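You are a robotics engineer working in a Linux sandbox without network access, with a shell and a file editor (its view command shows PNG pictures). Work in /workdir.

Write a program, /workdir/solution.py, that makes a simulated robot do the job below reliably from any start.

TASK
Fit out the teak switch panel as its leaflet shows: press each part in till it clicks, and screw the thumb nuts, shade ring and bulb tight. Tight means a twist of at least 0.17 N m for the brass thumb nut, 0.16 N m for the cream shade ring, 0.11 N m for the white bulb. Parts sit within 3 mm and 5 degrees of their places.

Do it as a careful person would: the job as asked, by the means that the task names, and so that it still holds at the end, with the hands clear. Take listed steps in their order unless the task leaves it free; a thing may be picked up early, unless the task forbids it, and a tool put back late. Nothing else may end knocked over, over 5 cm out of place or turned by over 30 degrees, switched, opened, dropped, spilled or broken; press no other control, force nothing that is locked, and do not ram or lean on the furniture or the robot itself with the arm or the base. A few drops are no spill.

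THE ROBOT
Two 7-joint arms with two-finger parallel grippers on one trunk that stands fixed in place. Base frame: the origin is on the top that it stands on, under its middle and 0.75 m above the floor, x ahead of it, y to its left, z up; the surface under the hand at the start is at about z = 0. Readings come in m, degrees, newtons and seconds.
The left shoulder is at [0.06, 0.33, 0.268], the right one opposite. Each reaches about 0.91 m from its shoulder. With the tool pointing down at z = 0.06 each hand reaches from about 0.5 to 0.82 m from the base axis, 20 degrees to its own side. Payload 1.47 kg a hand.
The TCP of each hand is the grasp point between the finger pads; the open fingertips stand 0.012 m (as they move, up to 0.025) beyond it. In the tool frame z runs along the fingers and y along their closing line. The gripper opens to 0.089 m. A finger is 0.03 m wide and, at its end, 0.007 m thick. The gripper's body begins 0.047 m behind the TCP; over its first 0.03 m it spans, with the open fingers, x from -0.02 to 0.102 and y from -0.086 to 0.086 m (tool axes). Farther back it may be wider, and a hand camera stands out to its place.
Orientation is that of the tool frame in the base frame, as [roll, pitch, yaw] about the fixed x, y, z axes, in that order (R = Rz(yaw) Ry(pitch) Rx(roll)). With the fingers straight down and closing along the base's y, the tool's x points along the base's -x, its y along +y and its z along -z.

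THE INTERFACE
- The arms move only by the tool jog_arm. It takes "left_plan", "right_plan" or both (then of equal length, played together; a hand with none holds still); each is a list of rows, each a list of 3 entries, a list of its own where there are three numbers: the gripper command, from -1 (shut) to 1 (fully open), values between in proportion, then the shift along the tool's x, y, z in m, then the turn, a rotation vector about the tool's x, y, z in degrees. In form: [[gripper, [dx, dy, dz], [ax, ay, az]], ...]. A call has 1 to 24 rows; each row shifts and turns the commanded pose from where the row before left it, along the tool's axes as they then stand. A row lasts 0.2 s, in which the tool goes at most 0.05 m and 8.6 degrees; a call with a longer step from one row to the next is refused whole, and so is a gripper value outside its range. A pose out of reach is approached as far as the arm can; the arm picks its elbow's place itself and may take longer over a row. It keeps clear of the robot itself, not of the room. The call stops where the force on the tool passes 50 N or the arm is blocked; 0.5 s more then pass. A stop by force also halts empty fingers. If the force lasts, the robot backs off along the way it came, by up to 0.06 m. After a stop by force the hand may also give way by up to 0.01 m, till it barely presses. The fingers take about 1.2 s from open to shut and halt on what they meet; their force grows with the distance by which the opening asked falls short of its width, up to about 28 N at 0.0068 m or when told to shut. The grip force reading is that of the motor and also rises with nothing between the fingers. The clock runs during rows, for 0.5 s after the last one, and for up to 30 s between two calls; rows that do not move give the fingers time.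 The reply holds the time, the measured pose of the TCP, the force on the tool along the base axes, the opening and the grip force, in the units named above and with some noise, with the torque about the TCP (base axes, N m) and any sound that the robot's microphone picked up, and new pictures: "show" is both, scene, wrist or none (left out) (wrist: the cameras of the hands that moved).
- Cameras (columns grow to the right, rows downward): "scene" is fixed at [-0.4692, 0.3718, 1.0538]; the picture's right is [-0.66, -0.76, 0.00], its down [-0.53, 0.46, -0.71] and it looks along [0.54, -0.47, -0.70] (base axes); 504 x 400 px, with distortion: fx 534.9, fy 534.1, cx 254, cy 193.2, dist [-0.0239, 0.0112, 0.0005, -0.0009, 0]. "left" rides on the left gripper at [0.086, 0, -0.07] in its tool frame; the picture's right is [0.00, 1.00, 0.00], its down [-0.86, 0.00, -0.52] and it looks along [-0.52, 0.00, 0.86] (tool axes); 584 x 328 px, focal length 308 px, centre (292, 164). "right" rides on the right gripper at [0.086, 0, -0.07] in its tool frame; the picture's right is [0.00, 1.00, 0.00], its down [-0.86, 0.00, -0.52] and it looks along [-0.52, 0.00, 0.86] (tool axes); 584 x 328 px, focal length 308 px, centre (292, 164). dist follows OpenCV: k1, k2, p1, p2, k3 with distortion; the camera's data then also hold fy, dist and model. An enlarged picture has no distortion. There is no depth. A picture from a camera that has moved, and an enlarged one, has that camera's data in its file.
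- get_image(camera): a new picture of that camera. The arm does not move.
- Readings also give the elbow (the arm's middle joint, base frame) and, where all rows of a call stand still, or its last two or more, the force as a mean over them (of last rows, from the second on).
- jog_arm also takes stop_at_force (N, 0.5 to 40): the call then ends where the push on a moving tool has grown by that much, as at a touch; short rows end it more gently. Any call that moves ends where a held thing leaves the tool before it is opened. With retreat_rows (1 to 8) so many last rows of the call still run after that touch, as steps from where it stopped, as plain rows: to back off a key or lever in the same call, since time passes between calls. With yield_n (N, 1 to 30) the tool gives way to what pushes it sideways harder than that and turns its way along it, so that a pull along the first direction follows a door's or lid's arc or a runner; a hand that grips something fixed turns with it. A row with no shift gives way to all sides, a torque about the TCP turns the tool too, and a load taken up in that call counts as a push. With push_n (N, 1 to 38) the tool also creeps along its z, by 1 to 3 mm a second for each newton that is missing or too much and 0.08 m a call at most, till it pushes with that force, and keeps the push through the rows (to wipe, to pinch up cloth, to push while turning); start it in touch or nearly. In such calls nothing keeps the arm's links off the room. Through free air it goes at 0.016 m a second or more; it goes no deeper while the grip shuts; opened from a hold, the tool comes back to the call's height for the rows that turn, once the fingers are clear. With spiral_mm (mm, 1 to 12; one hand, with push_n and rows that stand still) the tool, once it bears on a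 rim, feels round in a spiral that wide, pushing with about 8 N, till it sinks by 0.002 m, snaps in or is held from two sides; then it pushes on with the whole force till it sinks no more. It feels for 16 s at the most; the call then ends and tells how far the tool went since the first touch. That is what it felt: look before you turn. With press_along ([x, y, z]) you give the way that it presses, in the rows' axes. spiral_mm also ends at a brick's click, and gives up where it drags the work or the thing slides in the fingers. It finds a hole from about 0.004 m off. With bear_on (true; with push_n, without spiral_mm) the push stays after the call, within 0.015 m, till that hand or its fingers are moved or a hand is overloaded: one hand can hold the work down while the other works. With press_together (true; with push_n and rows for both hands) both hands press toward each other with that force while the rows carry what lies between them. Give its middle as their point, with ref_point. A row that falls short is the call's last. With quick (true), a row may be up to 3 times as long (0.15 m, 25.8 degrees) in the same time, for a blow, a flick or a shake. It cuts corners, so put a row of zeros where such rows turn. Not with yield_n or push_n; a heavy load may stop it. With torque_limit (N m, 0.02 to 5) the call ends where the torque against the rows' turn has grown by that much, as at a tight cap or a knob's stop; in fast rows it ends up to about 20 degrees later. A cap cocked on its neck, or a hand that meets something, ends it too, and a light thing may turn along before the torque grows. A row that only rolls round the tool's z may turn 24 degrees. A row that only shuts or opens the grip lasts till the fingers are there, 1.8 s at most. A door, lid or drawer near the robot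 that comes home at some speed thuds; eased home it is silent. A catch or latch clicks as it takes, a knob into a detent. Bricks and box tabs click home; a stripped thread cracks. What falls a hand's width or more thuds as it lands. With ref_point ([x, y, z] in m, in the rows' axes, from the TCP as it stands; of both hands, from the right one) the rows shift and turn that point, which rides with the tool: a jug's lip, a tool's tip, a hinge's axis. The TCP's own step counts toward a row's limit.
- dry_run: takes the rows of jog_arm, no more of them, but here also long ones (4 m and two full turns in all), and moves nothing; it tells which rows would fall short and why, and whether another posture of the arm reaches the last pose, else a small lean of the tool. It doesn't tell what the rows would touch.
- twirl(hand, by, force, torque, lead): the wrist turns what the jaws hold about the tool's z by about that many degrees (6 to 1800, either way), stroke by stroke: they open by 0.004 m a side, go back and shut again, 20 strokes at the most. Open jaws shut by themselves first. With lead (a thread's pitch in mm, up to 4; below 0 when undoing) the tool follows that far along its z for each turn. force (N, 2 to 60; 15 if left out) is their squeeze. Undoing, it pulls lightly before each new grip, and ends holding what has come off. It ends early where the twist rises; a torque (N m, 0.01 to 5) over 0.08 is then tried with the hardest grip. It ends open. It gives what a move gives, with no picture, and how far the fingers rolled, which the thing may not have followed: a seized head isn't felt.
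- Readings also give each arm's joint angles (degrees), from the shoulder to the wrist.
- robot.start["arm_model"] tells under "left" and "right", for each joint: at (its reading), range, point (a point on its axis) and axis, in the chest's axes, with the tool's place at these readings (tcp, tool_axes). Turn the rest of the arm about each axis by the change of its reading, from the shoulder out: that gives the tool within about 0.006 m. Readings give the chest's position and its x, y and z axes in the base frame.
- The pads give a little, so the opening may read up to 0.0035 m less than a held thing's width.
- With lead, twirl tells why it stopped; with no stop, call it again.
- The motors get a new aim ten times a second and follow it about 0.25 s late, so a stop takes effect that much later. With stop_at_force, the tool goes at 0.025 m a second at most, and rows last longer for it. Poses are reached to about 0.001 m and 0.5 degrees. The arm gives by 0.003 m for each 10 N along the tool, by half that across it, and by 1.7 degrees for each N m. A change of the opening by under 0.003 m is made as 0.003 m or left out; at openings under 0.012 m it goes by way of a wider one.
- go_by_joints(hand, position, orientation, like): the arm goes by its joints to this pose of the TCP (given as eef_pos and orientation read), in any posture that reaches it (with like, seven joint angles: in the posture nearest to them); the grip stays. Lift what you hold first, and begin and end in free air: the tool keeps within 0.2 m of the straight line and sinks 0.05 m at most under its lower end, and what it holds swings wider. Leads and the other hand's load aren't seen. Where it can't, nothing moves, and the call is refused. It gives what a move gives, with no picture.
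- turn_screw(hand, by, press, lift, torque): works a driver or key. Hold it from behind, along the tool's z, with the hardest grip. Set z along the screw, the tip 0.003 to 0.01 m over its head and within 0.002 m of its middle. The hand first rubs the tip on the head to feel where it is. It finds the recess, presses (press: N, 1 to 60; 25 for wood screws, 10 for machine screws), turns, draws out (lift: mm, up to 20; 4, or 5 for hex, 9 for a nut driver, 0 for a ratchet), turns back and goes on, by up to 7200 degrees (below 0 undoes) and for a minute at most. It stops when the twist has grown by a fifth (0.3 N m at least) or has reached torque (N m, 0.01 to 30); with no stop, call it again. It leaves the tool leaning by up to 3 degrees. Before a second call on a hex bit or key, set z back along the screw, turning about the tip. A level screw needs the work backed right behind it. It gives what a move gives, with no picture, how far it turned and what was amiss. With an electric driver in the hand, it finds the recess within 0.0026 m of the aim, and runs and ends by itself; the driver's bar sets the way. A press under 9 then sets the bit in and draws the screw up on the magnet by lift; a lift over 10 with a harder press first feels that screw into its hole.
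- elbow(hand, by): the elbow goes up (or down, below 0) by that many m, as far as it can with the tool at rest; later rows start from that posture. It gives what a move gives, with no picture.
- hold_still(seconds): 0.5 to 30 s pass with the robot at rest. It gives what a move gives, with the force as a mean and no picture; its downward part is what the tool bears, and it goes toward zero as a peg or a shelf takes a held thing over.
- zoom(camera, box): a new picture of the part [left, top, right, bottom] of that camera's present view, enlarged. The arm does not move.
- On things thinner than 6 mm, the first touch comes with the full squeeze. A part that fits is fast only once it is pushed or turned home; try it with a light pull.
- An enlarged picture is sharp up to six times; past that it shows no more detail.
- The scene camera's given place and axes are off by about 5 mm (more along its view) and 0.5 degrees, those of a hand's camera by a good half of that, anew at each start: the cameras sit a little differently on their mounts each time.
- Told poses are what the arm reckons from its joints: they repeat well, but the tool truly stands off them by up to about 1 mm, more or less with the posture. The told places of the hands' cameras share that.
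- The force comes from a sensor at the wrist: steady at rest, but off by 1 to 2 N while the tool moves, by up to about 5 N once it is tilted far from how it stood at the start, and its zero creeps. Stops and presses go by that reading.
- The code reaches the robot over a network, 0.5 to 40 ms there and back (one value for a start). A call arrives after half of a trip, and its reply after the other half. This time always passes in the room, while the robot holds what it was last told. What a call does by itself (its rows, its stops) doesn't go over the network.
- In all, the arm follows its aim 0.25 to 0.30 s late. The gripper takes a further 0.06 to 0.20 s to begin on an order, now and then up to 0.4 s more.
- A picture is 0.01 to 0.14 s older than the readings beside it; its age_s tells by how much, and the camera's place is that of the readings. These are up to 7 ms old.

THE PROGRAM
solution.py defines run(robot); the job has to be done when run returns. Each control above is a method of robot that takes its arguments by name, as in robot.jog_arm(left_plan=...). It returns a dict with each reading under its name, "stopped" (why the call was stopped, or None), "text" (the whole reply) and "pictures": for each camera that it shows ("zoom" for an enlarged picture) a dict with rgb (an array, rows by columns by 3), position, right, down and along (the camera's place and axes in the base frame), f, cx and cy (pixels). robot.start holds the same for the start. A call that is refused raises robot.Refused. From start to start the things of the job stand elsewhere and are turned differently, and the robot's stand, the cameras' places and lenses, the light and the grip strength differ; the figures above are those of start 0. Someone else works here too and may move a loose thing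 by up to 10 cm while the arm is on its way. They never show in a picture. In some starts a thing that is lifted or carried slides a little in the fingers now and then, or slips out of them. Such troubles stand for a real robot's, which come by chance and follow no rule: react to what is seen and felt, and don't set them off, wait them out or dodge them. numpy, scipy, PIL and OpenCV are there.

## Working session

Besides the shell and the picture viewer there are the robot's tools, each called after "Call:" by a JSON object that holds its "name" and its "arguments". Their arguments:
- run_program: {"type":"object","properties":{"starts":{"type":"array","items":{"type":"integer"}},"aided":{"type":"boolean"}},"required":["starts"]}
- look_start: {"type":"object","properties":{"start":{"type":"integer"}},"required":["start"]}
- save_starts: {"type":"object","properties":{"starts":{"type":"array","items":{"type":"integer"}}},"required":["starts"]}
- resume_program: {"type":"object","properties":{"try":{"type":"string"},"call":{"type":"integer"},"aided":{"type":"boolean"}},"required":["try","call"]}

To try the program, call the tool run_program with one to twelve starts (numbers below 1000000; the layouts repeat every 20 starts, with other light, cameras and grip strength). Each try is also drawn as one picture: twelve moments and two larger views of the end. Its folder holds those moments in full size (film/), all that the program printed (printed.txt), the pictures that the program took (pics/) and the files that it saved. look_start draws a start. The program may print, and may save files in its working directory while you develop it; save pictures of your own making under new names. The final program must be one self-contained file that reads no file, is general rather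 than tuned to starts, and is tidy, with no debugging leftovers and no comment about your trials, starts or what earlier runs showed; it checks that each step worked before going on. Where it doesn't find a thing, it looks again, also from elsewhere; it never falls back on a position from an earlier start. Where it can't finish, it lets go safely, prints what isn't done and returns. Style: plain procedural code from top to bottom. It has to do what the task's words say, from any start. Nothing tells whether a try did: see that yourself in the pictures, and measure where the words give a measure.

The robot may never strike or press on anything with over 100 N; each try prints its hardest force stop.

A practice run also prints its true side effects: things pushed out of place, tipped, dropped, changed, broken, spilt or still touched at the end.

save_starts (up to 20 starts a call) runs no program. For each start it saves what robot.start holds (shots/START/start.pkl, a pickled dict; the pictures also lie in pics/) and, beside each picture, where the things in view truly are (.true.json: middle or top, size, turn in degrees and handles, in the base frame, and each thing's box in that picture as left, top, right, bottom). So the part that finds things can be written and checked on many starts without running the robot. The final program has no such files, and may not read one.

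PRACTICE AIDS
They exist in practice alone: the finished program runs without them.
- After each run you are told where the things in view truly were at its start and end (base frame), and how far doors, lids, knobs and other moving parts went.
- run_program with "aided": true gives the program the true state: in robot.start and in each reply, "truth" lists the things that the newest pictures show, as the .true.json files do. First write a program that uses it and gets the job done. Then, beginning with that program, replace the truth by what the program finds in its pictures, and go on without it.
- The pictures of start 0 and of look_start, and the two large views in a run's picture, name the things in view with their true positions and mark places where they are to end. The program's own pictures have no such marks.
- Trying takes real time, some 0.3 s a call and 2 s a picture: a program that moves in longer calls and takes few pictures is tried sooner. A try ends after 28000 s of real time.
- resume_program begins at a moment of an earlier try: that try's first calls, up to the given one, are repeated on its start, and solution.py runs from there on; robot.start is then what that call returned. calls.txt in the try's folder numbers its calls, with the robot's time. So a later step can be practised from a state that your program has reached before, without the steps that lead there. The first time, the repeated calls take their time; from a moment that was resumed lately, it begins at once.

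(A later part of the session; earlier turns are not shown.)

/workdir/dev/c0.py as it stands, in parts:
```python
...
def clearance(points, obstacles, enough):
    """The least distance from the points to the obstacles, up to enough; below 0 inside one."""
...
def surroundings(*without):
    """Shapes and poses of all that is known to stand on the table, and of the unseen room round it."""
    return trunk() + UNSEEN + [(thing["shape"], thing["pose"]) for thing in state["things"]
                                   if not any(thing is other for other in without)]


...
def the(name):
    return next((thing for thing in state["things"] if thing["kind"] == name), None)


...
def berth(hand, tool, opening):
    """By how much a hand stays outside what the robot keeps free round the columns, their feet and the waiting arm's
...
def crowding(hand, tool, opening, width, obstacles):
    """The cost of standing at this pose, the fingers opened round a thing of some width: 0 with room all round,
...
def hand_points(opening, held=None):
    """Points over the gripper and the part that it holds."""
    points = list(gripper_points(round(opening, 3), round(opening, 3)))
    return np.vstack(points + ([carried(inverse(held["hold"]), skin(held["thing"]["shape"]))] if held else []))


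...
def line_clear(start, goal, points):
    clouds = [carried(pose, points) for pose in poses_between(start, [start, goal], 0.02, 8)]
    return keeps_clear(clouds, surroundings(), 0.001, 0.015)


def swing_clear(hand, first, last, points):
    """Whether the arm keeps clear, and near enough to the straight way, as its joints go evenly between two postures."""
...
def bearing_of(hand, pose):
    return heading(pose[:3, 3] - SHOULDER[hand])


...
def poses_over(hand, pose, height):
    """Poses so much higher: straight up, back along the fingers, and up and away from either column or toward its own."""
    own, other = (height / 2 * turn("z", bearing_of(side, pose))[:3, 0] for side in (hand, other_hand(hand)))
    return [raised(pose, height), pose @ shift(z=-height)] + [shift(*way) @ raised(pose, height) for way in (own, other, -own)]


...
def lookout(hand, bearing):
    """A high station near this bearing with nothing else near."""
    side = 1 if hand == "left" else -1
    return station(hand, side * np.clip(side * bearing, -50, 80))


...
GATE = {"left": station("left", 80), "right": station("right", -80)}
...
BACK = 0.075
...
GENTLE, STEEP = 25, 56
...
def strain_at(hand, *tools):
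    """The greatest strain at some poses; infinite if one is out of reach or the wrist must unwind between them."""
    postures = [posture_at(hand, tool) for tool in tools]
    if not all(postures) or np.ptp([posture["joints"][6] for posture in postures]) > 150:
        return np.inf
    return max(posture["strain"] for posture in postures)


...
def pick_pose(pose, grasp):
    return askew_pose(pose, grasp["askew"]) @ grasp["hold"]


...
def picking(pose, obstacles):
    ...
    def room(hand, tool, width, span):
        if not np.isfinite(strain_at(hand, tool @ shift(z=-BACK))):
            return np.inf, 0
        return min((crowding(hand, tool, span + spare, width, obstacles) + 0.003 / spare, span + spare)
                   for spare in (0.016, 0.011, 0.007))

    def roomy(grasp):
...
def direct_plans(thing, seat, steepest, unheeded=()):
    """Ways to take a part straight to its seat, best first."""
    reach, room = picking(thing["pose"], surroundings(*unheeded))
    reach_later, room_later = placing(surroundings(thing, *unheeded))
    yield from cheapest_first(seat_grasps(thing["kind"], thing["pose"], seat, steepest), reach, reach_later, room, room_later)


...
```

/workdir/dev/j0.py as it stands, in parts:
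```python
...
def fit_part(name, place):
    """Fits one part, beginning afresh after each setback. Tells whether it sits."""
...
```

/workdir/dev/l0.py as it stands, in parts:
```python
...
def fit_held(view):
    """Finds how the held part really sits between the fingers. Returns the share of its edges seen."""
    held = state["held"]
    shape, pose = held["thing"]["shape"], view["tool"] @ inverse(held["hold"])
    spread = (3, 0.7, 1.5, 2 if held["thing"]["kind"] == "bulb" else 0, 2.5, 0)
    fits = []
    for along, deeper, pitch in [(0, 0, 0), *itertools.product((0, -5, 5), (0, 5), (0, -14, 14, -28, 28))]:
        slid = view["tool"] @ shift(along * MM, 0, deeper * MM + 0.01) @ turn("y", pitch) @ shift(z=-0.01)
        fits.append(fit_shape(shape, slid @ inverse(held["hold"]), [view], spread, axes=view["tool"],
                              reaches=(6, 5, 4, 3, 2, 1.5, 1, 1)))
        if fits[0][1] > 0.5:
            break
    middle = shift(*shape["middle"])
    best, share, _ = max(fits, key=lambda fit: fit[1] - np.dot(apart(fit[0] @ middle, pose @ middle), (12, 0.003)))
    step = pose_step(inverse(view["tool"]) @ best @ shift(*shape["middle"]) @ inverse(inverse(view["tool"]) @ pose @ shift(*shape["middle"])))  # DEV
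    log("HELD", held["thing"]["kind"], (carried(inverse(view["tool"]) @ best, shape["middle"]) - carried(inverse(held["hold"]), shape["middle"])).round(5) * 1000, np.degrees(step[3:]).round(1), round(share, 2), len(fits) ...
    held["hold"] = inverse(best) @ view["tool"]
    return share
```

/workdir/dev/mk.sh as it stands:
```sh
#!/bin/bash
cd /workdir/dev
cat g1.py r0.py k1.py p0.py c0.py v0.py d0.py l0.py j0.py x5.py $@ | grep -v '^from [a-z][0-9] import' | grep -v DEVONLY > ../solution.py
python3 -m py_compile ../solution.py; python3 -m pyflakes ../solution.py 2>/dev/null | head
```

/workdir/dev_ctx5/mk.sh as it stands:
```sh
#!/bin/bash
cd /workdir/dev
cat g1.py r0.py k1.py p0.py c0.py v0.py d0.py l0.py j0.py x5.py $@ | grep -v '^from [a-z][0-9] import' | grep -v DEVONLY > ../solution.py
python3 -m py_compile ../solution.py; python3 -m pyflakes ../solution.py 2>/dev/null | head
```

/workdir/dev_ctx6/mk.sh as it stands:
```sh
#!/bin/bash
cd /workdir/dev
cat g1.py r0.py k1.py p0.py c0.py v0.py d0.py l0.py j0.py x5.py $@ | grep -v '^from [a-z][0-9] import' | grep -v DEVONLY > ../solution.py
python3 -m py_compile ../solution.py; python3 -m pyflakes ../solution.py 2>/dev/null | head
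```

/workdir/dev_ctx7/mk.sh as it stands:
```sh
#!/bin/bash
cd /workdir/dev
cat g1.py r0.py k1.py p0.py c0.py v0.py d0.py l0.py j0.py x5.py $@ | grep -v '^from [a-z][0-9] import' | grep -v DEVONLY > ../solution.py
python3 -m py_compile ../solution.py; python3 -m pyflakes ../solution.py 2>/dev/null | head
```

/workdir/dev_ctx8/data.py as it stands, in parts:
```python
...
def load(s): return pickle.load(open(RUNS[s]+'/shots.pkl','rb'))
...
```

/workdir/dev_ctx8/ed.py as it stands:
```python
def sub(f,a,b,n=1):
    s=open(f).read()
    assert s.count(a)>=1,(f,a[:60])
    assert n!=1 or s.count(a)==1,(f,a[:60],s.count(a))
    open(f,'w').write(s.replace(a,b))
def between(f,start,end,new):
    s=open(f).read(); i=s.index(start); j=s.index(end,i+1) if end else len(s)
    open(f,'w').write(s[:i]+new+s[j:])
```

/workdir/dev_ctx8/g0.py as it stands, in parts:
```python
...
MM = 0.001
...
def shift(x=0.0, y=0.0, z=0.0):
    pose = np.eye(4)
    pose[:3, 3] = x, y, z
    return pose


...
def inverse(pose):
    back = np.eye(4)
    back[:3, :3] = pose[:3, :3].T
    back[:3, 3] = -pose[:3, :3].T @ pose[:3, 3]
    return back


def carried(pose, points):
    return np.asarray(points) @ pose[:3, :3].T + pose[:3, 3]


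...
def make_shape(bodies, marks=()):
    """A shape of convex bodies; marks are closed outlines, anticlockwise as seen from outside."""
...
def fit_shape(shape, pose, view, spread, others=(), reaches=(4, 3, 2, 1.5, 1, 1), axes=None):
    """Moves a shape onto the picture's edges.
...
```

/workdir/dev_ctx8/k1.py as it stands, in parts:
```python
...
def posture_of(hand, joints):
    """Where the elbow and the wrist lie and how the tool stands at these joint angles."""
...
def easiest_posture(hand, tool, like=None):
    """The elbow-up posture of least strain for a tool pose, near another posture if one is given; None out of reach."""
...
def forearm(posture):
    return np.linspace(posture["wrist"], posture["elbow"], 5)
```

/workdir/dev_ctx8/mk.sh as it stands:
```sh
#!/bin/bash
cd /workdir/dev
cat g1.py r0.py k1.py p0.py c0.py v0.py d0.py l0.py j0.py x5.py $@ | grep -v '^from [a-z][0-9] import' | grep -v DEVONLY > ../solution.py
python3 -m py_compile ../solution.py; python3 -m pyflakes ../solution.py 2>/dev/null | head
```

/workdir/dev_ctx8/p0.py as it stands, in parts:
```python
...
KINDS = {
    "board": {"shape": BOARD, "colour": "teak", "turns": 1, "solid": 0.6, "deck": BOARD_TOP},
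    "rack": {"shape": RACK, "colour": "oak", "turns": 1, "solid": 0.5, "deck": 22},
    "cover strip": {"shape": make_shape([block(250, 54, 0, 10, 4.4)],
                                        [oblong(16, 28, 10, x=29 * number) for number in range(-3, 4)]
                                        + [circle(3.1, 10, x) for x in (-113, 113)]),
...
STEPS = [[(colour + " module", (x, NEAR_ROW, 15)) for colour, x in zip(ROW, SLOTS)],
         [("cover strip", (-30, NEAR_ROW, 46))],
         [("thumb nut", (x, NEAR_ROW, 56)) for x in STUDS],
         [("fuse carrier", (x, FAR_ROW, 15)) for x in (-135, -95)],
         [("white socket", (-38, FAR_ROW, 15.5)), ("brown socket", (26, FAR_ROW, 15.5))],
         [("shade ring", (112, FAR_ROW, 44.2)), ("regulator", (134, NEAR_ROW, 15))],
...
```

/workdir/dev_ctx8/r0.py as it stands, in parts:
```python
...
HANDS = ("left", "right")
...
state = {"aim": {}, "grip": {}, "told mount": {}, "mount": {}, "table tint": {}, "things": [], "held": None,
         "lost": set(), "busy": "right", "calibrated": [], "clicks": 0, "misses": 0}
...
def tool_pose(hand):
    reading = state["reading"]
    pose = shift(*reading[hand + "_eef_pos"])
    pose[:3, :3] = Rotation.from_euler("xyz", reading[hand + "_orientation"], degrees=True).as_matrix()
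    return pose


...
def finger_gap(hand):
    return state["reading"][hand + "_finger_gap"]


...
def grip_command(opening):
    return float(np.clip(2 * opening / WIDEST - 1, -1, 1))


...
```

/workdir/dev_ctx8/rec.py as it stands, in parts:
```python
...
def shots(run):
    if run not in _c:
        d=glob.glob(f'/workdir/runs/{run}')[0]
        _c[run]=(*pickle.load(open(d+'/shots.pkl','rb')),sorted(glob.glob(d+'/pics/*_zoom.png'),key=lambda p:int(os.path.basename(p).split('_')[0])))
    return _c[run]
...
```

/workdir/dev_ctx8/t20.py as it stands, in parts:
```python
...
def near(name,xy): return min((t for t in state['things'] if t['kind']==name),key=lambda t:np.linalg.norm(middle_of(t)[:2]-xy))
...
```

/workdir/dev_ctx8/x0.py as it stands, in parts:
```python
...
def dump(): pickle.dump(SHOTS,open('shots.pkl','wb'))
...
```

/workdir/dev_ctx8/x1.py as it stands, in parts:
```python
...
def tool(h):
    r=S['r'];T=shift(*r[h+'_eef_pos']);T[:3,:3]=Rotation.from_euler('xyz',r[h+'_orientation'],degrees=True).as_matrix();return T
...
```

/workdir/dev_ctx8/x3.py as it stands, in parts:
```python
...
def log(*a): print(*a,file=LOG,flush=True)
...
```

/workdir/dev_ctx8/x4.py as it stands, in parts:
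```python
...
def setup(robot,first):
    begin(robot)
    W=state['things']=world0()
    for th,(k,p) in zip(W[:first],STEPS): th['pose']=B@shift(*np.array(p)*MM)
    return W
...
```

```bash
cd /workdir/runs; awk '/===== \(.night/{f=1} f' 036_start14/log.txt | grep -v "^SPOT\|^BOARD\|go_" | cut -c1-150 | grep -v "^  t" | sed -n '48,200p' | grep -v "^HOVER\|^LOOK" | awk '/^SHOT/{s=$2;next}{print s": "$0}' | head -50
```

```text
148: HELD night light [-0.43 -0.05  0.47] [-0. -1.  0.] 0.78 1
149: REHEARSED right 8.8 True
149: PLAN night light right seat True c8.8 w26 o42 s50/40 a0 [0.301 0.133 0.018] [ 0.315 -0.175  0.029]
151: HELD night light [-0.77 -0.09  0.98] [ 0.   0.6 -0. ] 0.74 1
151: LINE [  0.511   1.193 -22.868] 0.49
152: HELD night light [-0.76 -0.17 -0.52] [ 0.  14.1 -0. ] 0.49 31
152: SETBACK night light the part has slid too far for its seat
153: HELD night light [0.11 0.25 0.96] [  0.  -13.1  -0. ] 0.8 31
154: HELD night light [-0.57  0.03  0.83] [ 0.   0.3 -0. ] 0.75 1
155: REHEARSED right 8.9 True
155: PLAN night light right seat True c8.9 w26 o42 s50/40 a0 [0.402 0.229 0.018] [ 0.315 -0.177  0.029]
157: HELD night light [-0.37  0.03  0.52] [ 0.   0.4 -0. ] 0.73 1
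157: LINE [  0.425   1.23  -23.312] 0.46
158: HELD night light [-3.54 -0.33  0.98] [ 0.  13.8 -0. ] 0.47 31
158: SETBACK night light the part has slid too far for its seat
159: HELD night light [ 2.43  0.28 -0.21] [ -0.  -13.3  -0. ] 0.78 31
160: HELD night light [-5.37  0.21  6.04] [ 0.   0.1 -0. ] 0.68 31
161: REHEARSED left 12.1 True
161: TRAVEL no swing
161: REHEARSED left 11.2 True
161: PLAN night light left seat False c11.2 w26 o42 s0/0 a0 [0.401 0.226 0.018] [0.405 0.133 0.018]
163: HELD night light [-0.85 -0.16  0.73] [-0.  1.  0.] 0.76 1
164: REHEARSED left 12.3 True
164: JOINTS REFUSED it found no way there; nothing moved
164: JOINTS REFUSED it found no way there; nothing moved
164:    dry 3 left hand would fall short: row 1, 2, 3 (row 1: the arm would meet the robot's body; short by 0.11 m and 0.0 degrees; another posture of the 
164: TRAVEL no descent
164: REHEARSED left 11.3 True
164: PLAN night light left seat False c11.3 w26 o42 s0/0 a0 [0.379 0.149 0.018] [0.429 0.193 0.018]
166: HELD night light [-0.6  -0.16 -0.1 ] [ 0.   0.3 -0. ] 0.69 1
167: REHEARSED left 11.4 True
167: PLAN night light left seat False c11.4 w26 o42 s0/0 a0 [0.403 0.207 0.018] [0.409 0.148 0.018]
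169: HELD night light [-1.25 -0.07  0.18] [-0.   0.9 -0. ] 0.78 1
170: REHEARSED right 9.5 True
170: PLAN night light right seat True c9.5 w26 o42 s50/40 a0 [0.379 0.147 0.018] [ 0.315 -0.176  0.029]
171: JOINTS OFF [-24.   0.  24.   0.   1.  -0.  -0.]
172: HELD night light [-0.83 -0.1   1.27] [-0.   0.6 -0. ] 0.77 1
172: LINE [  0.432   2.403 -23.097] 0.79
173: HELD night light [-2.92 -0.05  0.48] [-0.  13.8 -0. ] 0.46 31
173: SETBACK night light the part has slid too far for its seat
174: HELD night light [0.22 0.15 2.67] [  0.  -14.2   0. ] 0.8 31
175: HELD night light [-0.24 -0.02 -0.15] [ 0.   0.3 -0. ] 0.74 1
176: REHEARSED right 10.9 True
176: PLAN night light right seat False c10.9 w26 o42 s0/0 a0 [0.399 0.226 0.018] [0.269 0.13  0.018]
178: HELD night light [-0.74 -0.08  0.9 ] [ 0.  -1.4  0. ] 0.76 1
179: REHEARSED left 10.4 True
179: PLAN night light left seat True c10.4 w26 o42 s50/40 a0 [0.301 0.129 0.018] [ 0.315 -0.176  0.029]
181: HELD night light [-0.39  0.27  0.11] [0.  0.5 0. ] 0.61 1
181: LINE [ -0.479   0.59  -23.57 ] 0.48
182: HELD night light [-4.65 -0.46  4.8 ] [-0.  -0.4 -0. ] 0.46 31
```

```bash
cd /workdir/dev; OMP_NUM_THREADS=1 python3 rec.py c 036_start14 151 152 2>&1 | tail -3
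```

```text
(no output)
```

View /workdir/tmp/o.png

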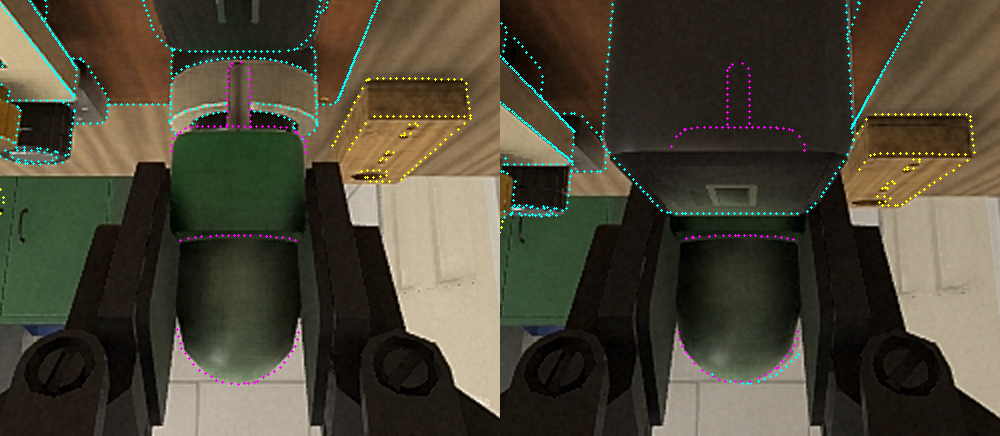

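```bash
cd /workdir/dev; cat v0.py | sed -n 1,184p
```

```text
from c0 import *

# ---------------------------------------------------------------- pictures


def told_camera(picture):
    camera = shift(*picture["position"])
    axes = np.stack([picture["right"], picture["down"], picture["along"]], 1)
    camera[:3, :3] = Rotation.from_matrix(axes).as_matrix()
    return camera


def pixels_of(view, points):
    local = carried(inverse(view["camera"]), points)
    return view["centre"] + view["f"] * local[..., :2] / np.maximum(local[..., 2:], 1e-3)


def places_of(view, pixels, height):
    """Where the rays through these pixels meet the level plane at that height."""
    rays = (np.asarray(pixels) - view["centre"]) / view["f"] @ view["camera"][:3, :2].T + view["camera"][:3, 2]
    eye = view["camera"][:3, 3]
    return eye + rays * (height - eye[2]) / np.minimum(rays[..., 2:], -0.01)


def in_picture(view, pixels, margin=3):
    return np.all((pixels > margin) & (pixels < np.array(view["tones"].shape[1::-1]) - 1 - margin), -1)


def silhouette(view, shape, pose):
    mask = np.zeros(view["tones"].shape[:2], np.uint8)
    for body in shape["bodies"]:
        points = carried(pose, body["points"])
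        points = points[carried(inverse(view["camera"]), points)[:, 2] > 0.01]
        if len(points) > 2:
            corners = np.clip(pixels_of(view, points), -4000, 4000) * 8
            cv2.fillConvexPoly(mask, cv2.convexHull(corners.astype(np.int32)), 1, shift=3)
    return mask


def grown(mask, pixels):
    size = 2 * int(abs(pixels)) + 1
    return (cv2.dilate if pixels > 0 else cv2.erode)(mask.astype(np.uint8), np.ones((size, size), np.uint8)) > 0


def make_view(picture, hand, tool, gap):
    """A picture with its camera, what of the robot stands in it, and its tints: how much lighter, warmer and greener
    than the table each pixel is."""
    rgb = picture["rgb"].astype(np.float32)
    state["mount"].setdefault(hand, inverse(tool) @ told_camera(picture))  # DEV
    view = {"tones": cv2.GaussianBlur(np.sqrt(rgb + 4) * 16, (0, 0), 0.8), "hand": hand, "tool": tool,
            "camera": tool @ state["mount"][hand], "f": picture["f"],
            "centre": np.array([picture["cx"], picture["cy"]]) - 0.5, "robot": [(finger_shape(gap), tool)] + trunk()}
    view["rgb"] = picture["rgb"]  # DEV
    view["open"] = ~grown(sum(silhouette(view, *item) for item in view["robot"]), 2)
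    mixes = np.array([[1 / 3, 1 / 3, 1 / 3], [1, 0, -1], [-0.5, 1, -0.5]], np.float32)
    tints = np.log(cv2.GaussianBlur(rgb, (0, 0), 0.8) + 6) @ mixes.T
    samples = tints[::3, ::3][view["open"][::3, ::3]]
    table = state["table tint"].get(hand, np.median(samples, 0))
    for _ in range(4):
        alike = np.sum(((samples - table) / [0.5, 0.14, 0.035]) ** 2, 1) < 1
        if alike.mean() > 0.08:
            table = np.median(samples[alike], 0)
    state["table tint"].setdefault(hand, table)
    view["tints"] = tints - table.astype(np.float32)
    view["tt"] = table  # DEV
    return view


# ---------------------------------------------------------------- fitting shapes to pictures


def hidden_by(shape, pose, eye, points, grow):
    """Which points have the shape, grown by so much, between them and the eye."""
    back = inverse(pose)
    eye, points = carried(back, eye), carried(back, points)
    rays = points - eye
    reach = np.clip(rays @ (shape["middle"] - eye) / np.sum(rays * rays, 1), 0, 1)
    near = np.linalg.norm(eye + rays * reach[:, None] - shape["middle"], axis=1) < shape["radius"] + 0.004
    hidden = np.zeros(len(points), bool)
    for body in shape["bodies"] if near.any() else []:
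        normals = body["planes"][:, :3]
        outside = normals @ eye + body["planes"][:, 3] - grow
        rate = rays[near] @ normals.T
        crossing = -outside / np.where(np.abs(rate) < 1e-12, 1e-12, rate)
        enters = np.where(rate < 0, crossing, 0).max(1)
        leaves = np.where(rate >= 0, crossing, 1).min(1)
        hidden[near] |= enters < np.minimum(leaves, 1)
    return hidden


def seen_edges(shape, pose, view, others=(), spacing=4.0):
    """Points along the shape's visible edges and the edges' directions, in the shape's own frame."""
    eye = view["camera"][:3, 3]
    start, end, left, right = shape["edges"].transpose(1, 0, 2)
    sight = carried(inverse(pose), eye) - (start + end) / 2
    distance = np.linalg.norm(sight, axis=1)
    faces_left, faces_right = np.sum(sight * left, 1) > 0, np.sum(sight * right, 1) > 0
    shown = (faces_left != faces_right) | (shape["sharp"] & faces_left)
    start, run, sight, distance = start[shown], (end - start)[shown], sight[shown], distance[shown]
    length = np.linalg.norm(np.cross(run, sight), axis=1) * view["f"] / distance ** 2
    ends = np.cumsum(length)
    at = np.arange(spacing / 2, length.sum(), spacing)
    edge = np.searchsorted(ends, at)
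    points = start[edge] + run[edge] * (1 - (ends[edge] - at) / length[edge])[:, None]
    world = carried(pose, points)
    keep = in_picture(view, pixels_of(view, world))
    for other, other_pose in [(shape, pose), *others]:
        if keep.any():
            keep[keep] = ~hidden_by(other, other_pose, eye, world[keep], other.get("halo", -0.15 * MM))
    return points[keep], (run / np.linalg.norm(run, axis=1)[:, None])[edge][keep]


def edge_pixels(view, pose, points, directions):
    """Where edge points lie in the picture, and the unit vectors across the edges there."""
    pixels = pixels_of(view, carried(pose, points))
    along = pixels_of(view, carried(pose, points + directions * 1e-4)) - pixels
    along /= np.linalg.norm(along, axis=1)[:, None] + 1e-12
    return pixels, np.stack([-along[:, 1], along[:, 0]], 1)


def nearest_edges(view, pixels, across, reach):
    """For each point, how far across the nearest clear edge lies (px) and how clear it is (0 to 1)."""
    half = int(np.ceil(2 * reach)) + 3
    steps = np.arange(-half, half + 1.0)
    along = np.stack([across[:, 1], -across[:, 0]], 1)
    lines = pixels[:, None] + across[:, None] * steps[None, :, None]
    profile = sum(cv2.remap(view["tones"], (lines + along[:, None] * side).astype(np.float32), None,
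                            cv2.INTER_LINEAR, borderMode=cv2.BORDER_REPLICATE) for side in (-1.5, 0, 1.5)) / 3
    slope = np.linalg.norm(profile[:, 2:] - profile[:, :-2], axis=2) / 2
    before, here, after = slope[:, :-2], slope[:, 1:-1], slope[:, 2:]
    offsets = steps[2:-2] + np.clip((before - after) / (2 * (before - 2 * here + after) - 1e-6), -0.5, 0.5)
    clear = np.where((here > before) & (here >= after), here ** 2 / (here ** 2 + 6.0 ** 2), 0)
    best = np.argmax(clear * np.exp(-0.5 * (offsets / reach) ** 2), 1)
    rows = np.arange(len(pixels))
    return offsets[rows, best], clear[rows, best]


def fit_edges(sights, arrange, count, reaches):
    """Finds the count amounts (1 is a likely size) for which arrange(amounts) lays all edges on those in the pictures.

    A sight is a shape, a view and what may hide it; arrange gives for each its pose as seen from the view's camera.
    Returns the amounts, the share of the edges that the pictures show, and the number of edge points.
    """
    amounts = np.zeros(count)
    for number, reach in enumerate(reaches):
        poses = arrange(amounts)
        if number % 2 == 0:
            edges = [seen_edges(shape, pose, view, others) for (shape, view, others), pose in zip(sights, poses)]
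        nudged = [arrange(amounts + 1e-3 * unit) for unit in np.eye(count)]
        rows = []
        for k, ((_, view, _), (points, directions)) in enumerate(zip(sights, edges)):
            if len(points) > 3:
                pixels, across = edge_pixels(view, poses[k], points, directions)
                rates = [np.sum((pixels_of(view, carried(moved[k], points)) - pixels) * across, 1) * 1e3 for moved in nudged]
                rows.append(np.stack([*nearest_edges(view, pixels, across, reach), *rates], 1))
        if not rows:
            return amounts, 0.0, 0
        rows = np.vstack(rows)
        offsets, clear, rates = rows[:, 0], rows[:, 1], rows[:, 2:]
        change = np.zeros(count)
        for _ in range(3):
            weights = 0.5 * clear / (1 + ((offsets - rates @ change) / (0.6 * reach)) ** 2) ** 2 / reach ** 2
            change = np.linalg.solve(rates.T @ (rates * weights[:, None]) + np.eye(count),
                                     rates.T @ (weights * offsets) - amounts)
        amounts = amounts + change
    return amounts, np.mean(clear * np.exp(-0.5 * (offsets / 1.5) ** 2)), len(rows)


def free_pose(shape, pose, spread, axes=np.eye(4)):
    """A function from amounts to poses. spread is how far the pose may be off in three shifts (mm) and three turns
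    (degrees), about the shape's middle and along the axes; there is an amount for each that isn't 0."""
    steps = np.diag(np.array(spread) * np.repeat([MM, np.pi / 180], 3))[np.array(spread) > 0]
    frame = shift(*carried(pose, shape["middle"]))
    frame[:3, :3] = axes[:3, :3]
    inside = inverse(frame) @ pose
    return lambda amounts: frame @ step_pose(amounts @ steps) @ inside


def fit_shape(shape, pose, views, spread, others=(), reaches=(4, 3, 2, 1.5, 1, 1), axes=np.eye(4)):
    """Moves a shape onto the edges in some views. Returns its pose, the share of its edges shown, and their number."""
    posed = free_pose(shape, pose, spread, axes)
    amounts, share, number = fit_edges([(shape, view, [*view["robot"], *others]) for view in views],
                                       lambda amounts: [posed(amounts)] * len(views), np.count_nonzero(spread), reaches)
    return posed(amounts), share, number
```

```bash
cd /workdir/dev; python3 - <<'E'
from ed import *
sub('l0.py','''fit_shape(shape, slid @ inverse(held["hold"]), [view], spread, axes=view["tool"],
                              reaches=(6, 5, 4, 3, 2, 1.5, 1, 1)))''','''fit_shape(shape, slid @ inverse(held["hold"]), [view], spread, surroundings()[3:],
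                              (6, 5, 4, 3, 2, 1.5, 1, 1), view["tool"]))''')
E
OMP_NUM_THREADS=1 python3 rec.py fc 036_start14 151 152 158 173 2>&1 | grep HELD; grep -n "SHOT\|LOOK night" ../runs/036_start14/log.txt | grep -B1 "LOOK night" | head -8 | cut -c1-70
cat > t24.py <<'E'
from t23 import *
import sys
setup('036_start14',int(sys.argv[1]),'right'); th=near('night light',[0.35,0.14]); seat=the('board')['pose']@shift(0.026,0.038,0.0295)
p=next(direct_plans(th,seat,GENTLE)); h='right'; tool=pick_pose(th['pose'],p); goal=tool@shift(z=-BACK); there=easiest_posture(h,goal,easiest_posture(h,tool)); pts=hand_points(p['opening'])
def why(first,last):
    stages=[posture_of(h,j) for j in np.linspace(first['joints'],last['joints'],30)]; places=np.array([s['tool'][:3,3] for s in stages]); straight=np.linspace(places[0],places[-1],40)
    return swing_clear(h,first,last,pts),round(np.linalg.norm(places[:,None]-straight,axis=2).min(1).max(),2),round(min(clearance(carried(s['tool'],pts),surroundings(),0.1) for s in stages),3),round(min(clearance(forearm(s),surroundings()[3:],0.1) for s in stages),3)
now=GATE[h]; mid=lookout(h,20); print(p['hand'],p['cost'],goal[:3,3],bearing_of(h,goal),there['joints'])
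for z in (0.15,0.21,0.28):
  for pose in poses_over(h,goal,z-goal[2,3]):
    over=easiest_posture(h,pose,there)
    if not over: print('x'); continue
    print(pose[:3,3],over['joints'].round(),line_clear(pose,goal,pts),round(berth(h,pose,0.03),3),why(mid,over))
E
```

```text
HELD night light [-0.77 -0.09  0.98] [ 0.   0.6 -0. ] 0.74 1
HELD night light [ 0.09 -0.02  0.2 ] [ 0.   0.2 -0. ] 0.74 1
HELD night light [ 0.11 -0.14  0.06] [-0.  0. -0.] 0.77 1
HELD night light [ 0.13 -0.16  0.18] [ 0.   0.3 -0. ] 0.74 1
1453:SHOT 134
1455:LOOK night light [0.388 0.124 0.018] [('night light', 0.66, 0.0, 
--
1493:SHOT 137
1495:LOOK night light [0.375 0.151 0.018] [('night light', 0.67, 0.0, 
--
1531:SHOT 140
1533:LOOK night light [0.345 0.145 0.018] [('night light', 0.64, 0.0, 
```

```bash
cd /workdir/dev; OMP_NUM_THREADS=1 python3 t24.py 140
```

```text
right 8.831378729044104 [0.28  0.183 0.08 ] 66.7824034620477 [ 92.165  43.277 -11.215  88.909 -38.943  75.355 132.   ]
[0.28  0.183 0.15 ] [ 88.  36.  -6.  88. -42.  83. 129.] True -0.004 (False, 0.08, -0.023, 0.1)
[0.234 0.209 0.125] [ 98.  44. -13.  80. -35.  84. 129.] False -0.056 (False, 0.09, -0.062, 0.1)
[0.294 0.215 0.15 ] [ 93.  44. -14.  77. -36.  83. 123.] False -0.022 (False, 0.09, -0.027, 0.1)
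[0.309 0.163 0.15 ] [ 93.  34. -16.  93. -39.  77. 126.] False 0.03 (True, 0.07, 0.012, 0.1)
[0.266 0.151 0.15 ] [ 90.  30.  -6.  97. -42.  81. 132.] False 0.01 (False, 0.07, -0.017, 0.1)
[0.28  0.183 0.21 ] [ 94.  33. -12.  85. -39.  87. 123.] False -0.0 (False, 0.07, -0.003, 0.1)
[0.194 0.232 0.164] [ 95.  46.  -4.  69. -38.  95. 129.] False -0.095 (False, 0.1, -0.062, 0.1)
[0.305 0.242 0.21 ] [ 87.  48.  -7.  61. -40.  94. 117.] False -0.007 (False, 0.1, -0.003, 0.1)
[0.334 0.146 0.21 ] [ 84.  27.  -7.  94. -44.  82. 123.] False 0.063 (True, 0.06, 0.042, 0.1)
[0.254 0.123 0.21 ] [ 95.  21. -10. 102. -41.  85. 129.] False 0.031 (True, 0.05, 0.01, 0.1)
[0.28  0.183 0.28 ] [ 95.  30. -14.  79. -39.  94. 117.] False 0.033 (True, 0.07, 0.038, 0.1)
[0.147 0.259 0.209] [101.  55.  -7.  47. -35. 108. 123.] False -0.093 (False, 0.13, -0.064, 0.1)
x
[0.363 0.127 0.28 ] [ 90.  21. -18.  93. -42.  83. 114.] False 0.118 (True, 0.06, 0.08, 0.1)
[0.24  0.091 0.28 ] [ 97.  11.  -9. 104. -41.  93. 126.] False 0.08 (True, 0.04, 0.054, 0.1)
```

```bash
cd /workdir/dev; python3 - <<'E'
from ed import *
sub('c0.py','''        if not np.isfinite(strain_at(hand, tool @ shift(z=-BACK))):
            return np.inf, 0
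        return min((crowding(hand, tool, span + spare, width, obstacles) + 0.003 / spare, span + spare)
                   for spare in (0.016, 0.011, 0.007))
''','''        cost, opening = min((crowding(hand, tool, span + spare, width, obstacles) + 0.003 / spare, span + spare)
                            for spare in (0.016, 0.011, 0.007))
        if np.isfinite(cost):
            cost += crowding(hand, tool @ shift(z=-BACK), opening, width, obstacles) / 2
        return cost, opening
''')
E
./mk.sh
```

```text
(no output)
```

Call:
{"name": "resume_program", "arguments": {"try": "036_start110", "call": 1041, "aided": true}}

```text
start 110: the program crashed; ended at 1630 s after 0 calls; force stops 0; side effects: none; picture: runs/039_start110/film.png
truly, at the start (base frame, m): teak board middle [0.292, -0.258, 0.034], turned -88.0 degrees; cream cover strip middle [0.425, -0.22, 0.005], turned -90.0 degrees; red indicator module middle [0.363, -0.032, 0.022], turned 115.0 degrees; white switch module middle [0.057, -0.201, 0.022], turned -26.0 degrees; white switch module middle [0.115, -0.011, 0.022], turned -34.0 degrees; brown switch module middle [0.239, 0.117, 0.022], turned -51.0 degrees; white switch module middle [0.192, 0.188, 0.022], turned -50.0 degrees; brown switch module middle [0.111, -0.11, 0.022], turned -36.0 degrees; black bell push module middle [0.381, 0.025, 0.022], turned 63.0 degrees; brass thumb nut middle [0.33, 0.087, 0.009], turned 126.0 degrees; brass thumb nut middle [0.463, 0.2, 0.009], turned -151.0 degrees; porcelain fuse carrier middle [0.066, 0.162, 0.022], turned 102.0 degrees; porcelain fuse carrier middle [0.293, -0.036, 0.022], turned -75.0 degrees; white socket module middle [0.152, -0.426, 0.015], turned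 -95.0 degrees; brown socket module middle [0.19, -0.664, 0.015], turned -24.0 degrees; black charger middle [0.433, -0.35, 0.02], turned -32.0 degrees
truly, at the end (base frame, m): teak board middle [0.292, -0.257, 0.034], turned -88.0 degrees; cream cover strip middle [0.247, -0.229, 0.051], turned -88.0 degrees; red indicator module middle [0.244, -0.141, 0.037], turned 91.0 degrees; white switch module middle [0.248, -0.257, 0.038], turned -88.0 degrees; white switch module middle [0.245, -0.17, 0.037], turned -88.0 degrees; brown switch module middle [0.248, -0.286, 0.037], turned -88.0 degrees; white switch module middle [0.246, -0.199, 0.038], turned -88.0 degrees; brown switch module middle [0.247, -0.228, 0.037], turned -88.0 degrees; black bell push module middle [0.249, -0.315, 0.037], turned 91.0 degrees; brass thumb nut middle [0.243, -0.115, 0.065], turned 108.0 degrees; brass thumb nut middle [0.25, -0.341, 0.065], turned -163.0 degrees; porcelain fuse carrier middle [0.328, -0.161, 0.038], turned -88.0 degrees; porcelain fuse carrier middle [0.327, -0.121, 0.038], turned -88.0 degrees; white socket module middle [0.329, -0.218, 0.031], turned 92.0 degrees; brown socket module middle [0.331, -0.282, 0.031], turned 92.0 degrees; green night light middle [0.308, -0.473, 0.031], turned -175.0 degrees
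Traceback (most recent call last):
  File "solution.py", line 2304, in run
    state["mount"][hand] = state["told mount"][hand] = inverse(tool_pose(hand)) @ told_camera(robot.start["pictures"][hand])
                                                                                              ~~~~~~~~~~~~~~~~~~~~~~~^^^^^^
KeyError: 'left'
```

```bash
cd /workdir/dev; cat > mkres.py <<'E'
import pickle,sys,base64,zlib,glob
run,n=sys.argv[1],int(sys.argv[2])
S,ex=pickle.load(open(f'/workdir/runs/{run}/shots.pkl','rb'))
sh=S[n]; print('clock',sh['clock'],sh['hand'],sh['held'] and 'HELD')
calls=[l.split() for l in open(f'/workdir/runs/{run}/calls.txt') if l.split()[-1]=='jog_arm' and l[0].isdigit()]
print('call',min(calls,key=lambda c:abs(float(c[1])-sh['clock'])))
blob=base64.b64encode(zlib.compress(pickle.dumps(({k:sh[k] for k in('mount','tint','lost','things','hand')},ex))))
open('xr.py','w').write(f'''
import base64,zlib
def run(robot):
    sh,ex=pickle.loads(zlib.decompress(base64.b64decode({blob!r})))
    state.update(robot=robot, reading=robot.start); state.update(ex)
    state.update(mount=sh['mount'],lost=set(sh['lost']),busy=sh['hand']); state['table tint']=sh['tint']
    for t in sh['things']:
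        t['shape']=KINDS[t['kind']]['shape'] if t['kind'] in KINDS else make_shape([t['shape']]); t['guesses']=[t]; t.setdefault('fast',True) if 'seat' in t else 0
    state['things']=sh['things']
    for hand in HANDS: state["aim"][hand], state["grip"][hand] = tool_pose(hand), grip_command(finger_gap(hand))
    try:
        todo=[(name,place) for step in STEPS for name,place in step if not any(t['kind']==name and 'seat' in t and np.allclose(t['seat'][:3,3],np.array(place)*MM) for t in state['things'])]
        for part in todo[:{int(sys.argv[3]) if len(sys.argv)>3 else 99}]:
            log("=====", part, round(state["reading"]["clock"]), round(time.process_time()))
            print(part,fit_part(*part))
    finally: dump()
''')
E
python3 mkres.py 036_start110 105; ./mk.sh xr.py
```

```text
clock 1635.8 right None
call ['1045', '1635.8', 's', 'jog_arm']
```

Call:
{"name": "resume_program", "arguments": {"try": "036_start110", "call": 1041, "aided": true}}

```text
start 110: the program ran to its end; ended at 1900 s after 236 calls; force stops 0; side effects: none; picture: runs/040_start110/film.png
truly, at the start (base frame, m): teak board middle [0.292, -0.258, 0.034], turned -88.0 degrees; cream cover strip middle [0.425, -0.22, 0.005], turned -90.0 degrees; red indicator module middle [0.363, -0.032, 0.022], turned 115.0 degrees; white switch module middle [0.057, -0.201, 0.022], turned -26.0 degrees; white switch module middle [0.115, -0.011, 0.022], turned -34.0 degrees; brown switch module middle [0.239, 0.117, 0.022], turned -51.0 degrees; white switch module middle [0.192, 0.188, 0.022], turned -50.0 degrees; brown switch module middle [0.111, -0.11, 0.022], turned -36.0 degrees; black bell push module middle [0.381, 0.025, 0.022], turned 63.0 degrees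; brass thumb nut middle [0.33, 0.087, 0.009], turned 126.0 degrees; brass thumb nut middle [0.463, 0.2, 0.009], turned -151.0 degrees; porcelain fuse carrier middle [0.066, 0.162, 0.022], turned 102.0 degrees; porcelain fuse carrier middle [0.293, -0.036, 0.022], turned -75.0 degrees; white socket module middle [0.152, -0.426, 0.015], turned -95.0 degrees; brown socket module middle [0.19, -0.664, 0.015], turned -24.0 degrees; black charger middle [0.433, -0.35, 0.02], turned -32.0 degrees
truly, at the end (base frame, m): teak board middle [0.292, -0.257, 0.034], turned -88.0 degrees; cream cover strip middle [0.247, -0.228, 0.051], turned -88.0 degrees; red indicator module middle [0.244, -0.141, 0.037], turned 91.0 degrees; white switch module middle [0.247, -0.257, 0.038], turned -88.0 degrees; white switch module middle [0.245, -0.17, 0.037], turned -88.0 degrees; brown switch module middle [0.248, -0.286, 0.037], turned -88.0 degrees; white switch module middle [0.246, -0.199, 0.038], turned -88.0 degrees; brown switch module middle [0.247, -0.228, 0.037], turned -88.0 degrees; black bell push module middle [0.249, -0.315, 0.037], turned 91.0 degrees; brass thumb nut middle [0.243, -0.115, 0.065], turned 108.0 degrees; brass thumb nut middle [0.249, -0.341, 0.065], turned -163.0 degrees; porcelain fuse carrier middle [0.328, -0.161, 0.038], turned -88.0 degrees; porcelain fuse carrier middle [0.327, -0.121, 0.038], turned -88.0 degrees; white socket module middle [0.329, -0.218, 0.031], turned 92.0 degrees; brown socket module middle [0.331, -0.282, 0.031], turned 92.0 degrees; black charger middle [0.329, -0.218, 0.06], turned -88.0 degrees
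('knob', (134, -45, 45.5)) True
('charger', (-38, 38, 29.5)) True
('night light', (26, 38, 29.5)) True
```

```bash
cd /workdir/runs; cat 040_start110/printed.txt | head; grep -v "^SHOT\|^SPOT\|^BOARD\|^  t" 040_start110/log.txt | cut -c1-190 | head -50
```

```text
('knob', (134, -45, 45.5)) True
('charger', (-38, 38, 29.5)) True
('night light', (26, 38, 29.5)) True
===== ('knob', (134, -45, 45.5)) 1630 1
KEYS ['stopped', 'text', '1.00 times; it has an f, cx and cy of its own', 'truth', 'pictures']
LOOK knob [ 0.16  -0.331  0.01 ] [('knob', 0.69, 1.0, [0.0, 0.0, 0.0], [])]
DRAG knob right [-0.  -0.1  0. ] 30.000000000000004
LOOK knob [ 0.16 -0.43  0.01] []
LOOK knob [ 0.161 -0.334  0.01 ] [('knob', 0.71, 1.0, [-0.0, -1.0, 0.0], [])]
DRAG knob right [-0.  -0.1  0. ] 29.99999999999998
LOOK knob [ 0.161 -0.435  0.01 ] []
LOOK knob [ 0.16  -0.356  0.01 ] [('knob', 0.67, 1.0, [0.0, -0.0, 0.0], [])]
REHEARSED right 12.6 True
   dry 3 right hand would fall short: row 3 (row 3: the arm would meet the robot's body; short by 0.024 m and 0.0 degrees; no clear posture reaches the last pose from here)
TRAVEL no descent
   dry 3 right hand would fall short: row 3 (row 3: the arm would meet the robot's body; short by 0.024 m and 0.0 degrees; no clear posture reaches the last pose from here)
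DRAG knob right [-0.  -0.1  0. ] 30.000000000000004
LOOK knob [ 0.16  -0.457  0.01 ] [('knob', 0.65, 1.0, [-3.0, 49.0, 0.0], [])]
REHEARSED right 4.9 True
PLAN knob right seat True c4.9 w28 o39 s22/22 a0 [ 0.157 -0.407  0.01 ] [ 0.251 -0.392  0.046]
HOVER knob sure 0.52 share 0.75 [-0.305 -0.653  0.   ] 0.3
HELD knob [-0.99 -0.    0.99] [ 0.   0.3 -0. ] 0.8 1
LINE [ -0.402  -1.1   -22.714] 0.45
HELD knob [-0.26  0.17 -0.01] [ 0.  -0.7 -0. ] 0.76 1
LINE [ 0.027 -0.298 -0.187] 1.08
LOW [ 0.273 -2.302 10.387]
SPIRAL [-0.427  0.198  3.987]
PRESSED [ 0.273  1.298 -4.613] 1
SETTLE 0.0116 0.6
SEEN knob [(0.9, 0.68), (1.1, 0.67), (4.7, 0.46), (7.8, 0.29)]
===== ('charger', (-38, 38, 29.5)) 1811 50
LOOK charger [ 0.3   -0.623  0.011] [('charger', 0.73, 0.0, [6.0, -0.0, 0.0], [])]
REHEARSED right 7.8 True
PLAN charger right seat True c7.8 w36 o52 s50/40 a0 [ 0.306 -0.623  0.011] [ 0.329 -0.218  0.03 ]
HOVER charger sure 0.65 share 0.73 [ 0.054 -0.591  0.   ] 0.4
HELD charger [-2.19  0.05  2.01] [ 0.  -0.4  0. ] 0.89 1
LINE [  3.184   0.522 -23.03 ] 0.38
HELD charger [-0.28  0.01  0.36] [-0.   0.4 -0. ] 0.83 1
LINE [ 0.909 -0.496  0.216] 0.51
LOW [ 0.891  0.296 15.184]
SPIRAL [-3.709 -0.504  4.084]
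PRESSED [-2.309 -0.504 -0.716] 1
SETTLE 0.0061 0.3
SEEN charger [(-0.2, 0.73), (1.2, 0.6), (5.8, 0.42), (10.6, 0.3)]
===== ('night light', (26, 38, 29.5)) 1859 52
LOOK night light [ 0.308 -0.473  0.031] [('night light', 0.77, 1.0, [0.0, 0.0, 0.0], [])]
REHEARSED right 2.5 True
PLAN night light right seat True c2.5 w26 o42 s0/0 a0 [ 0.308 -0.473  0.031] [ 0.331 -0.282  0.03 ]
HOVER night light sure 0.65 share 0.65 [-0.455 -0.185  0.   ] 0.2
HELD night light [0.03 0.27 0.1 ] [ 0.   0.6 -0. ] 0.63 1
LINE [ -0.073  -0.236 -22.957] 0.59
HELD night light [0.18 0.03 0.1 ] [-0.   1.2 -0. ] 0.64 1
LINE [0.195 0.044 0.245] 1.33
```

```bash
cd /workdir/runs; grep -B4 -A5 "^DRAG" 040_start110/log.txt | grep -v "^SHOT\|^SPOT\|^BOARD" | cut -c1-250 | sed "s/\['head pan.*//" | head -34
```

```text
  t1653 go_ r 192.3 -385.4 140.6 | 150.0 -0.1 -150.0 F 0.5 0.0 -0.2 T 0.02 0.04 0.01 g 0.0 22.0 q -42 -37 3 164 12 82 105   
  t1654 jog r 174.6 -356.3 82.7 | 150.0 0.0 -150.0 F 0.9 -0.1 0.0 T 0.02 0.08 0.04 g 0.0 22.8 q -40 -37 5 174 15 71 105   
  t1655 jog r 166.7 -341.5 52.2 | 149.9 0.0 -150.0 F 0.6 0.1 0.0 T 0.01 0.06 0.04 g 0.0 22.8 q -37 -33 6 179 19 63 104   
  t1656 jog r 166.0 -341.1 43.4 | 149.9 0.0 -150.0 F 0.4 0.2 1.5 T 0.03 0.09 0.03 g 0.0 23.2 q -37 -30 6 179 19 60 104 {'stop_at_force': 4} STOP 
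DRAG knob right [-0.  -0.1  0. ] 30.000000000000004
  t1657 jog r 166.1 -341.3 43.4 | 149.9 0.0 -150.0 F -0.3 0.6 4.7 T 0.04 0.10 0.03 g 0.0 22.9 q -37 -30 6 179 19 60 104 {'push_n': 6, 'yield_n': 1}  
  t1662 jog r 166.3 -442.2 23.4 | 149.8 0.0 -150.1 F 0.5 2.4 4.9 T 0.08 0.10 0.01 g 0.0 22.6 q -50 -7 -2 166 5 52 94 {'push_n': 6}  
  t1663 jog r 165.7 -441.9 61.6 | 150.1 0.0 -150.1 F 0.7 -0.1 0.0 T 0.03 0.07 0.02 g 0.0 22.9 q -50 -17 -2 166 4 62 95   
  t1665 jog r 166.2 -441.5 151.1 | 150.1 0.0 -150.2 F 0.2 -0.2 0.2 T 0.01 0.01 -0.01 g 0.0737 0.0 q -50 -32 -2 159 3 83 97   
  t1666 go_ r 196.4 -418.6 149.9 | -179.9 -31.0 -160.1 F 0.8 -0.3 0.3 T 0.06 0.09 -0.06 g 0.0889 0.0 q -22 -37 12 162 -10 80 150   
--
  t1698 go_ r 175.2 -360.8 210.2 | -150.1 0.3 30.1 F 0.8 0.0 -0.1 T 0.03 0.07 0.02 g 0.0 22.4 q -37 -50 -1 159 10 99 -68   
  t1699 jog r 174.9 -360.7 82.2 | -149.7 -0.1 30.1 F 0.8 0.1 0.2 T -0.01 0.06 0.03 g 0.0 22.5 q -36 -35 -0 174 12 70 -74   
  t1700 jog r 166.9 -345.7 51.8 | -149.7 -0.1 30.1 F 0.8 -0.2 -0.1 T 0.03 0.08 0.03 g 0.0 22.8 q -34 -32 0 178 15 62 -74   
  t1701 jog r 166.9 -346.2 43.2 | -149.8 -0.1 30.0 F 0.6 -0.1 0.8 T 0.04 0.07 0.02 g 0.0 23.1 q -34 -29 0 179 16 59 -75 {'stop_at_force': 4} STOP 
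DRAG knob right [-0.  -0.1  0. ] 29.99999999999998
  t1702 jog r 166.9 -346.2 43.1 | -149.8 -0.1 30.0 F 1.2 0.9 6.7 T 0.09 0.12 0.04 g 0.0 22.6 q -34 -29 0 179 16 59 -75 {'push_n': 6, 'yield_n': 1}  
  t1707 jog r 165.9 -445.6 23.2 | -149.7 0.0 30.0 F -0.8 0.0 3.9 T 0.07 0.13 -0.01 g 0.0 22.5 q -44 -7 -9 166 4 52 -85 {'push_n': 6}  
  t1708 jog r 165.9 -445.3 62.8 | -149.9 -0.1 30.1 F 0.8 0.0 -0.1 T 0.02 0.08 0.03 g 0.0 23.3 q -44 -17 -9 165 2 62 -83   
  t1710 jog r 165.8 -444.4 150.0 | -150.1 0.1 29.8 F 0.9 -0.2 0.1 T 0.03 0.08 0.03 g 0.0671 0.0 q -44 -32 -8 158 1 83 -80   
  t1712 go_ r 146.8 -478.1 149.7 | 179.9 -31.2 59.8 F 0.1 0.2 -0.2 T 0.01 -0.02 -0.01 g 0.0889 0.0 q -68 -38 -16 163 11 78 -143   
--
  t1756 go_ r 210.2 -386.3 141.2 | 150.0 -0.2 -120.0 F 1.0 0.1 0.2 T 0.00 0.09 0.01 g 0.0 20.5 q -28 -29 3 158 4 81 93   
  t1757 jog r 180.8 -368.6 82.2 | 149.9 -0.2 -119.9 F 0.8 -0.1 0.5 T 0.01 0.05 0.00 g 0.0 20.7 q -27 -28 4 169 5 69 93   
  t1758 jog r 165.8 -360.4 52.4 | 149.9 -0.2 -119.9 F 0.9 -0.2 0.1 T 0.03 0.07 0.00 g 0.0 20.9 q -26 -26 5 174 6 62 93   
  t1759 jog r 165.7 -360.6 43.4 | 149.9 -0.1 -119.9 F 1.1 -0.2 1.4 T 0.04 0.12 0.01 g 0.0 20.6 q -27 -23 5 174 6 59 93 {'stop_at_force': 4} STOP 
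DRAG knob right [-0.  -0.1  0. ] 30.000000000000004
  t1761 jog r 165.8 -360.6 43.3 | 149.8 -0.1 -119.9 F -0.3 0.5 8.0 T 0.08 0.20 0.02 g 0.0 20.9 q -27 -23 5 174 6 59 93 {'push_n': 6, 'yield_n': 1}  
  t1766 jog r 167.0 -460.1 35.7 | 149.9 -0.1 -119.9 F 0.9 0.2 0.3 T -0.02 0.08 0.01 g 0.0 21.2 q -39 -9 -4 164 -9 54 84 {'push_n': 6}  
  t1767 jog r 166.4 -459.8 75.6 | 150.0 -0.1 -119.9 F 1.1 0.1 0.4 T -0.01 0.09 0.01 g 0.0 21.2 q -39 -18 -4 163 -8 65 83   
  t1768 jog r 166.1 -460.4 150.7 | 150.0 0.0 -119.9 F 1.0 0.1 0.1 T 0.00 0.10 0.01 g 0.0807 0.1 q -39 -29 -3 157 -7 82 82   
  t1770 go_ r 195.9 -444.2 149.7 | 179.9 -31.2 -160.0 F 1.0 0.1 0.3 T 0.01 0.11 -0.04 g 0.0885 0.0 q -32 -36 15 162 -11 77 144   
```

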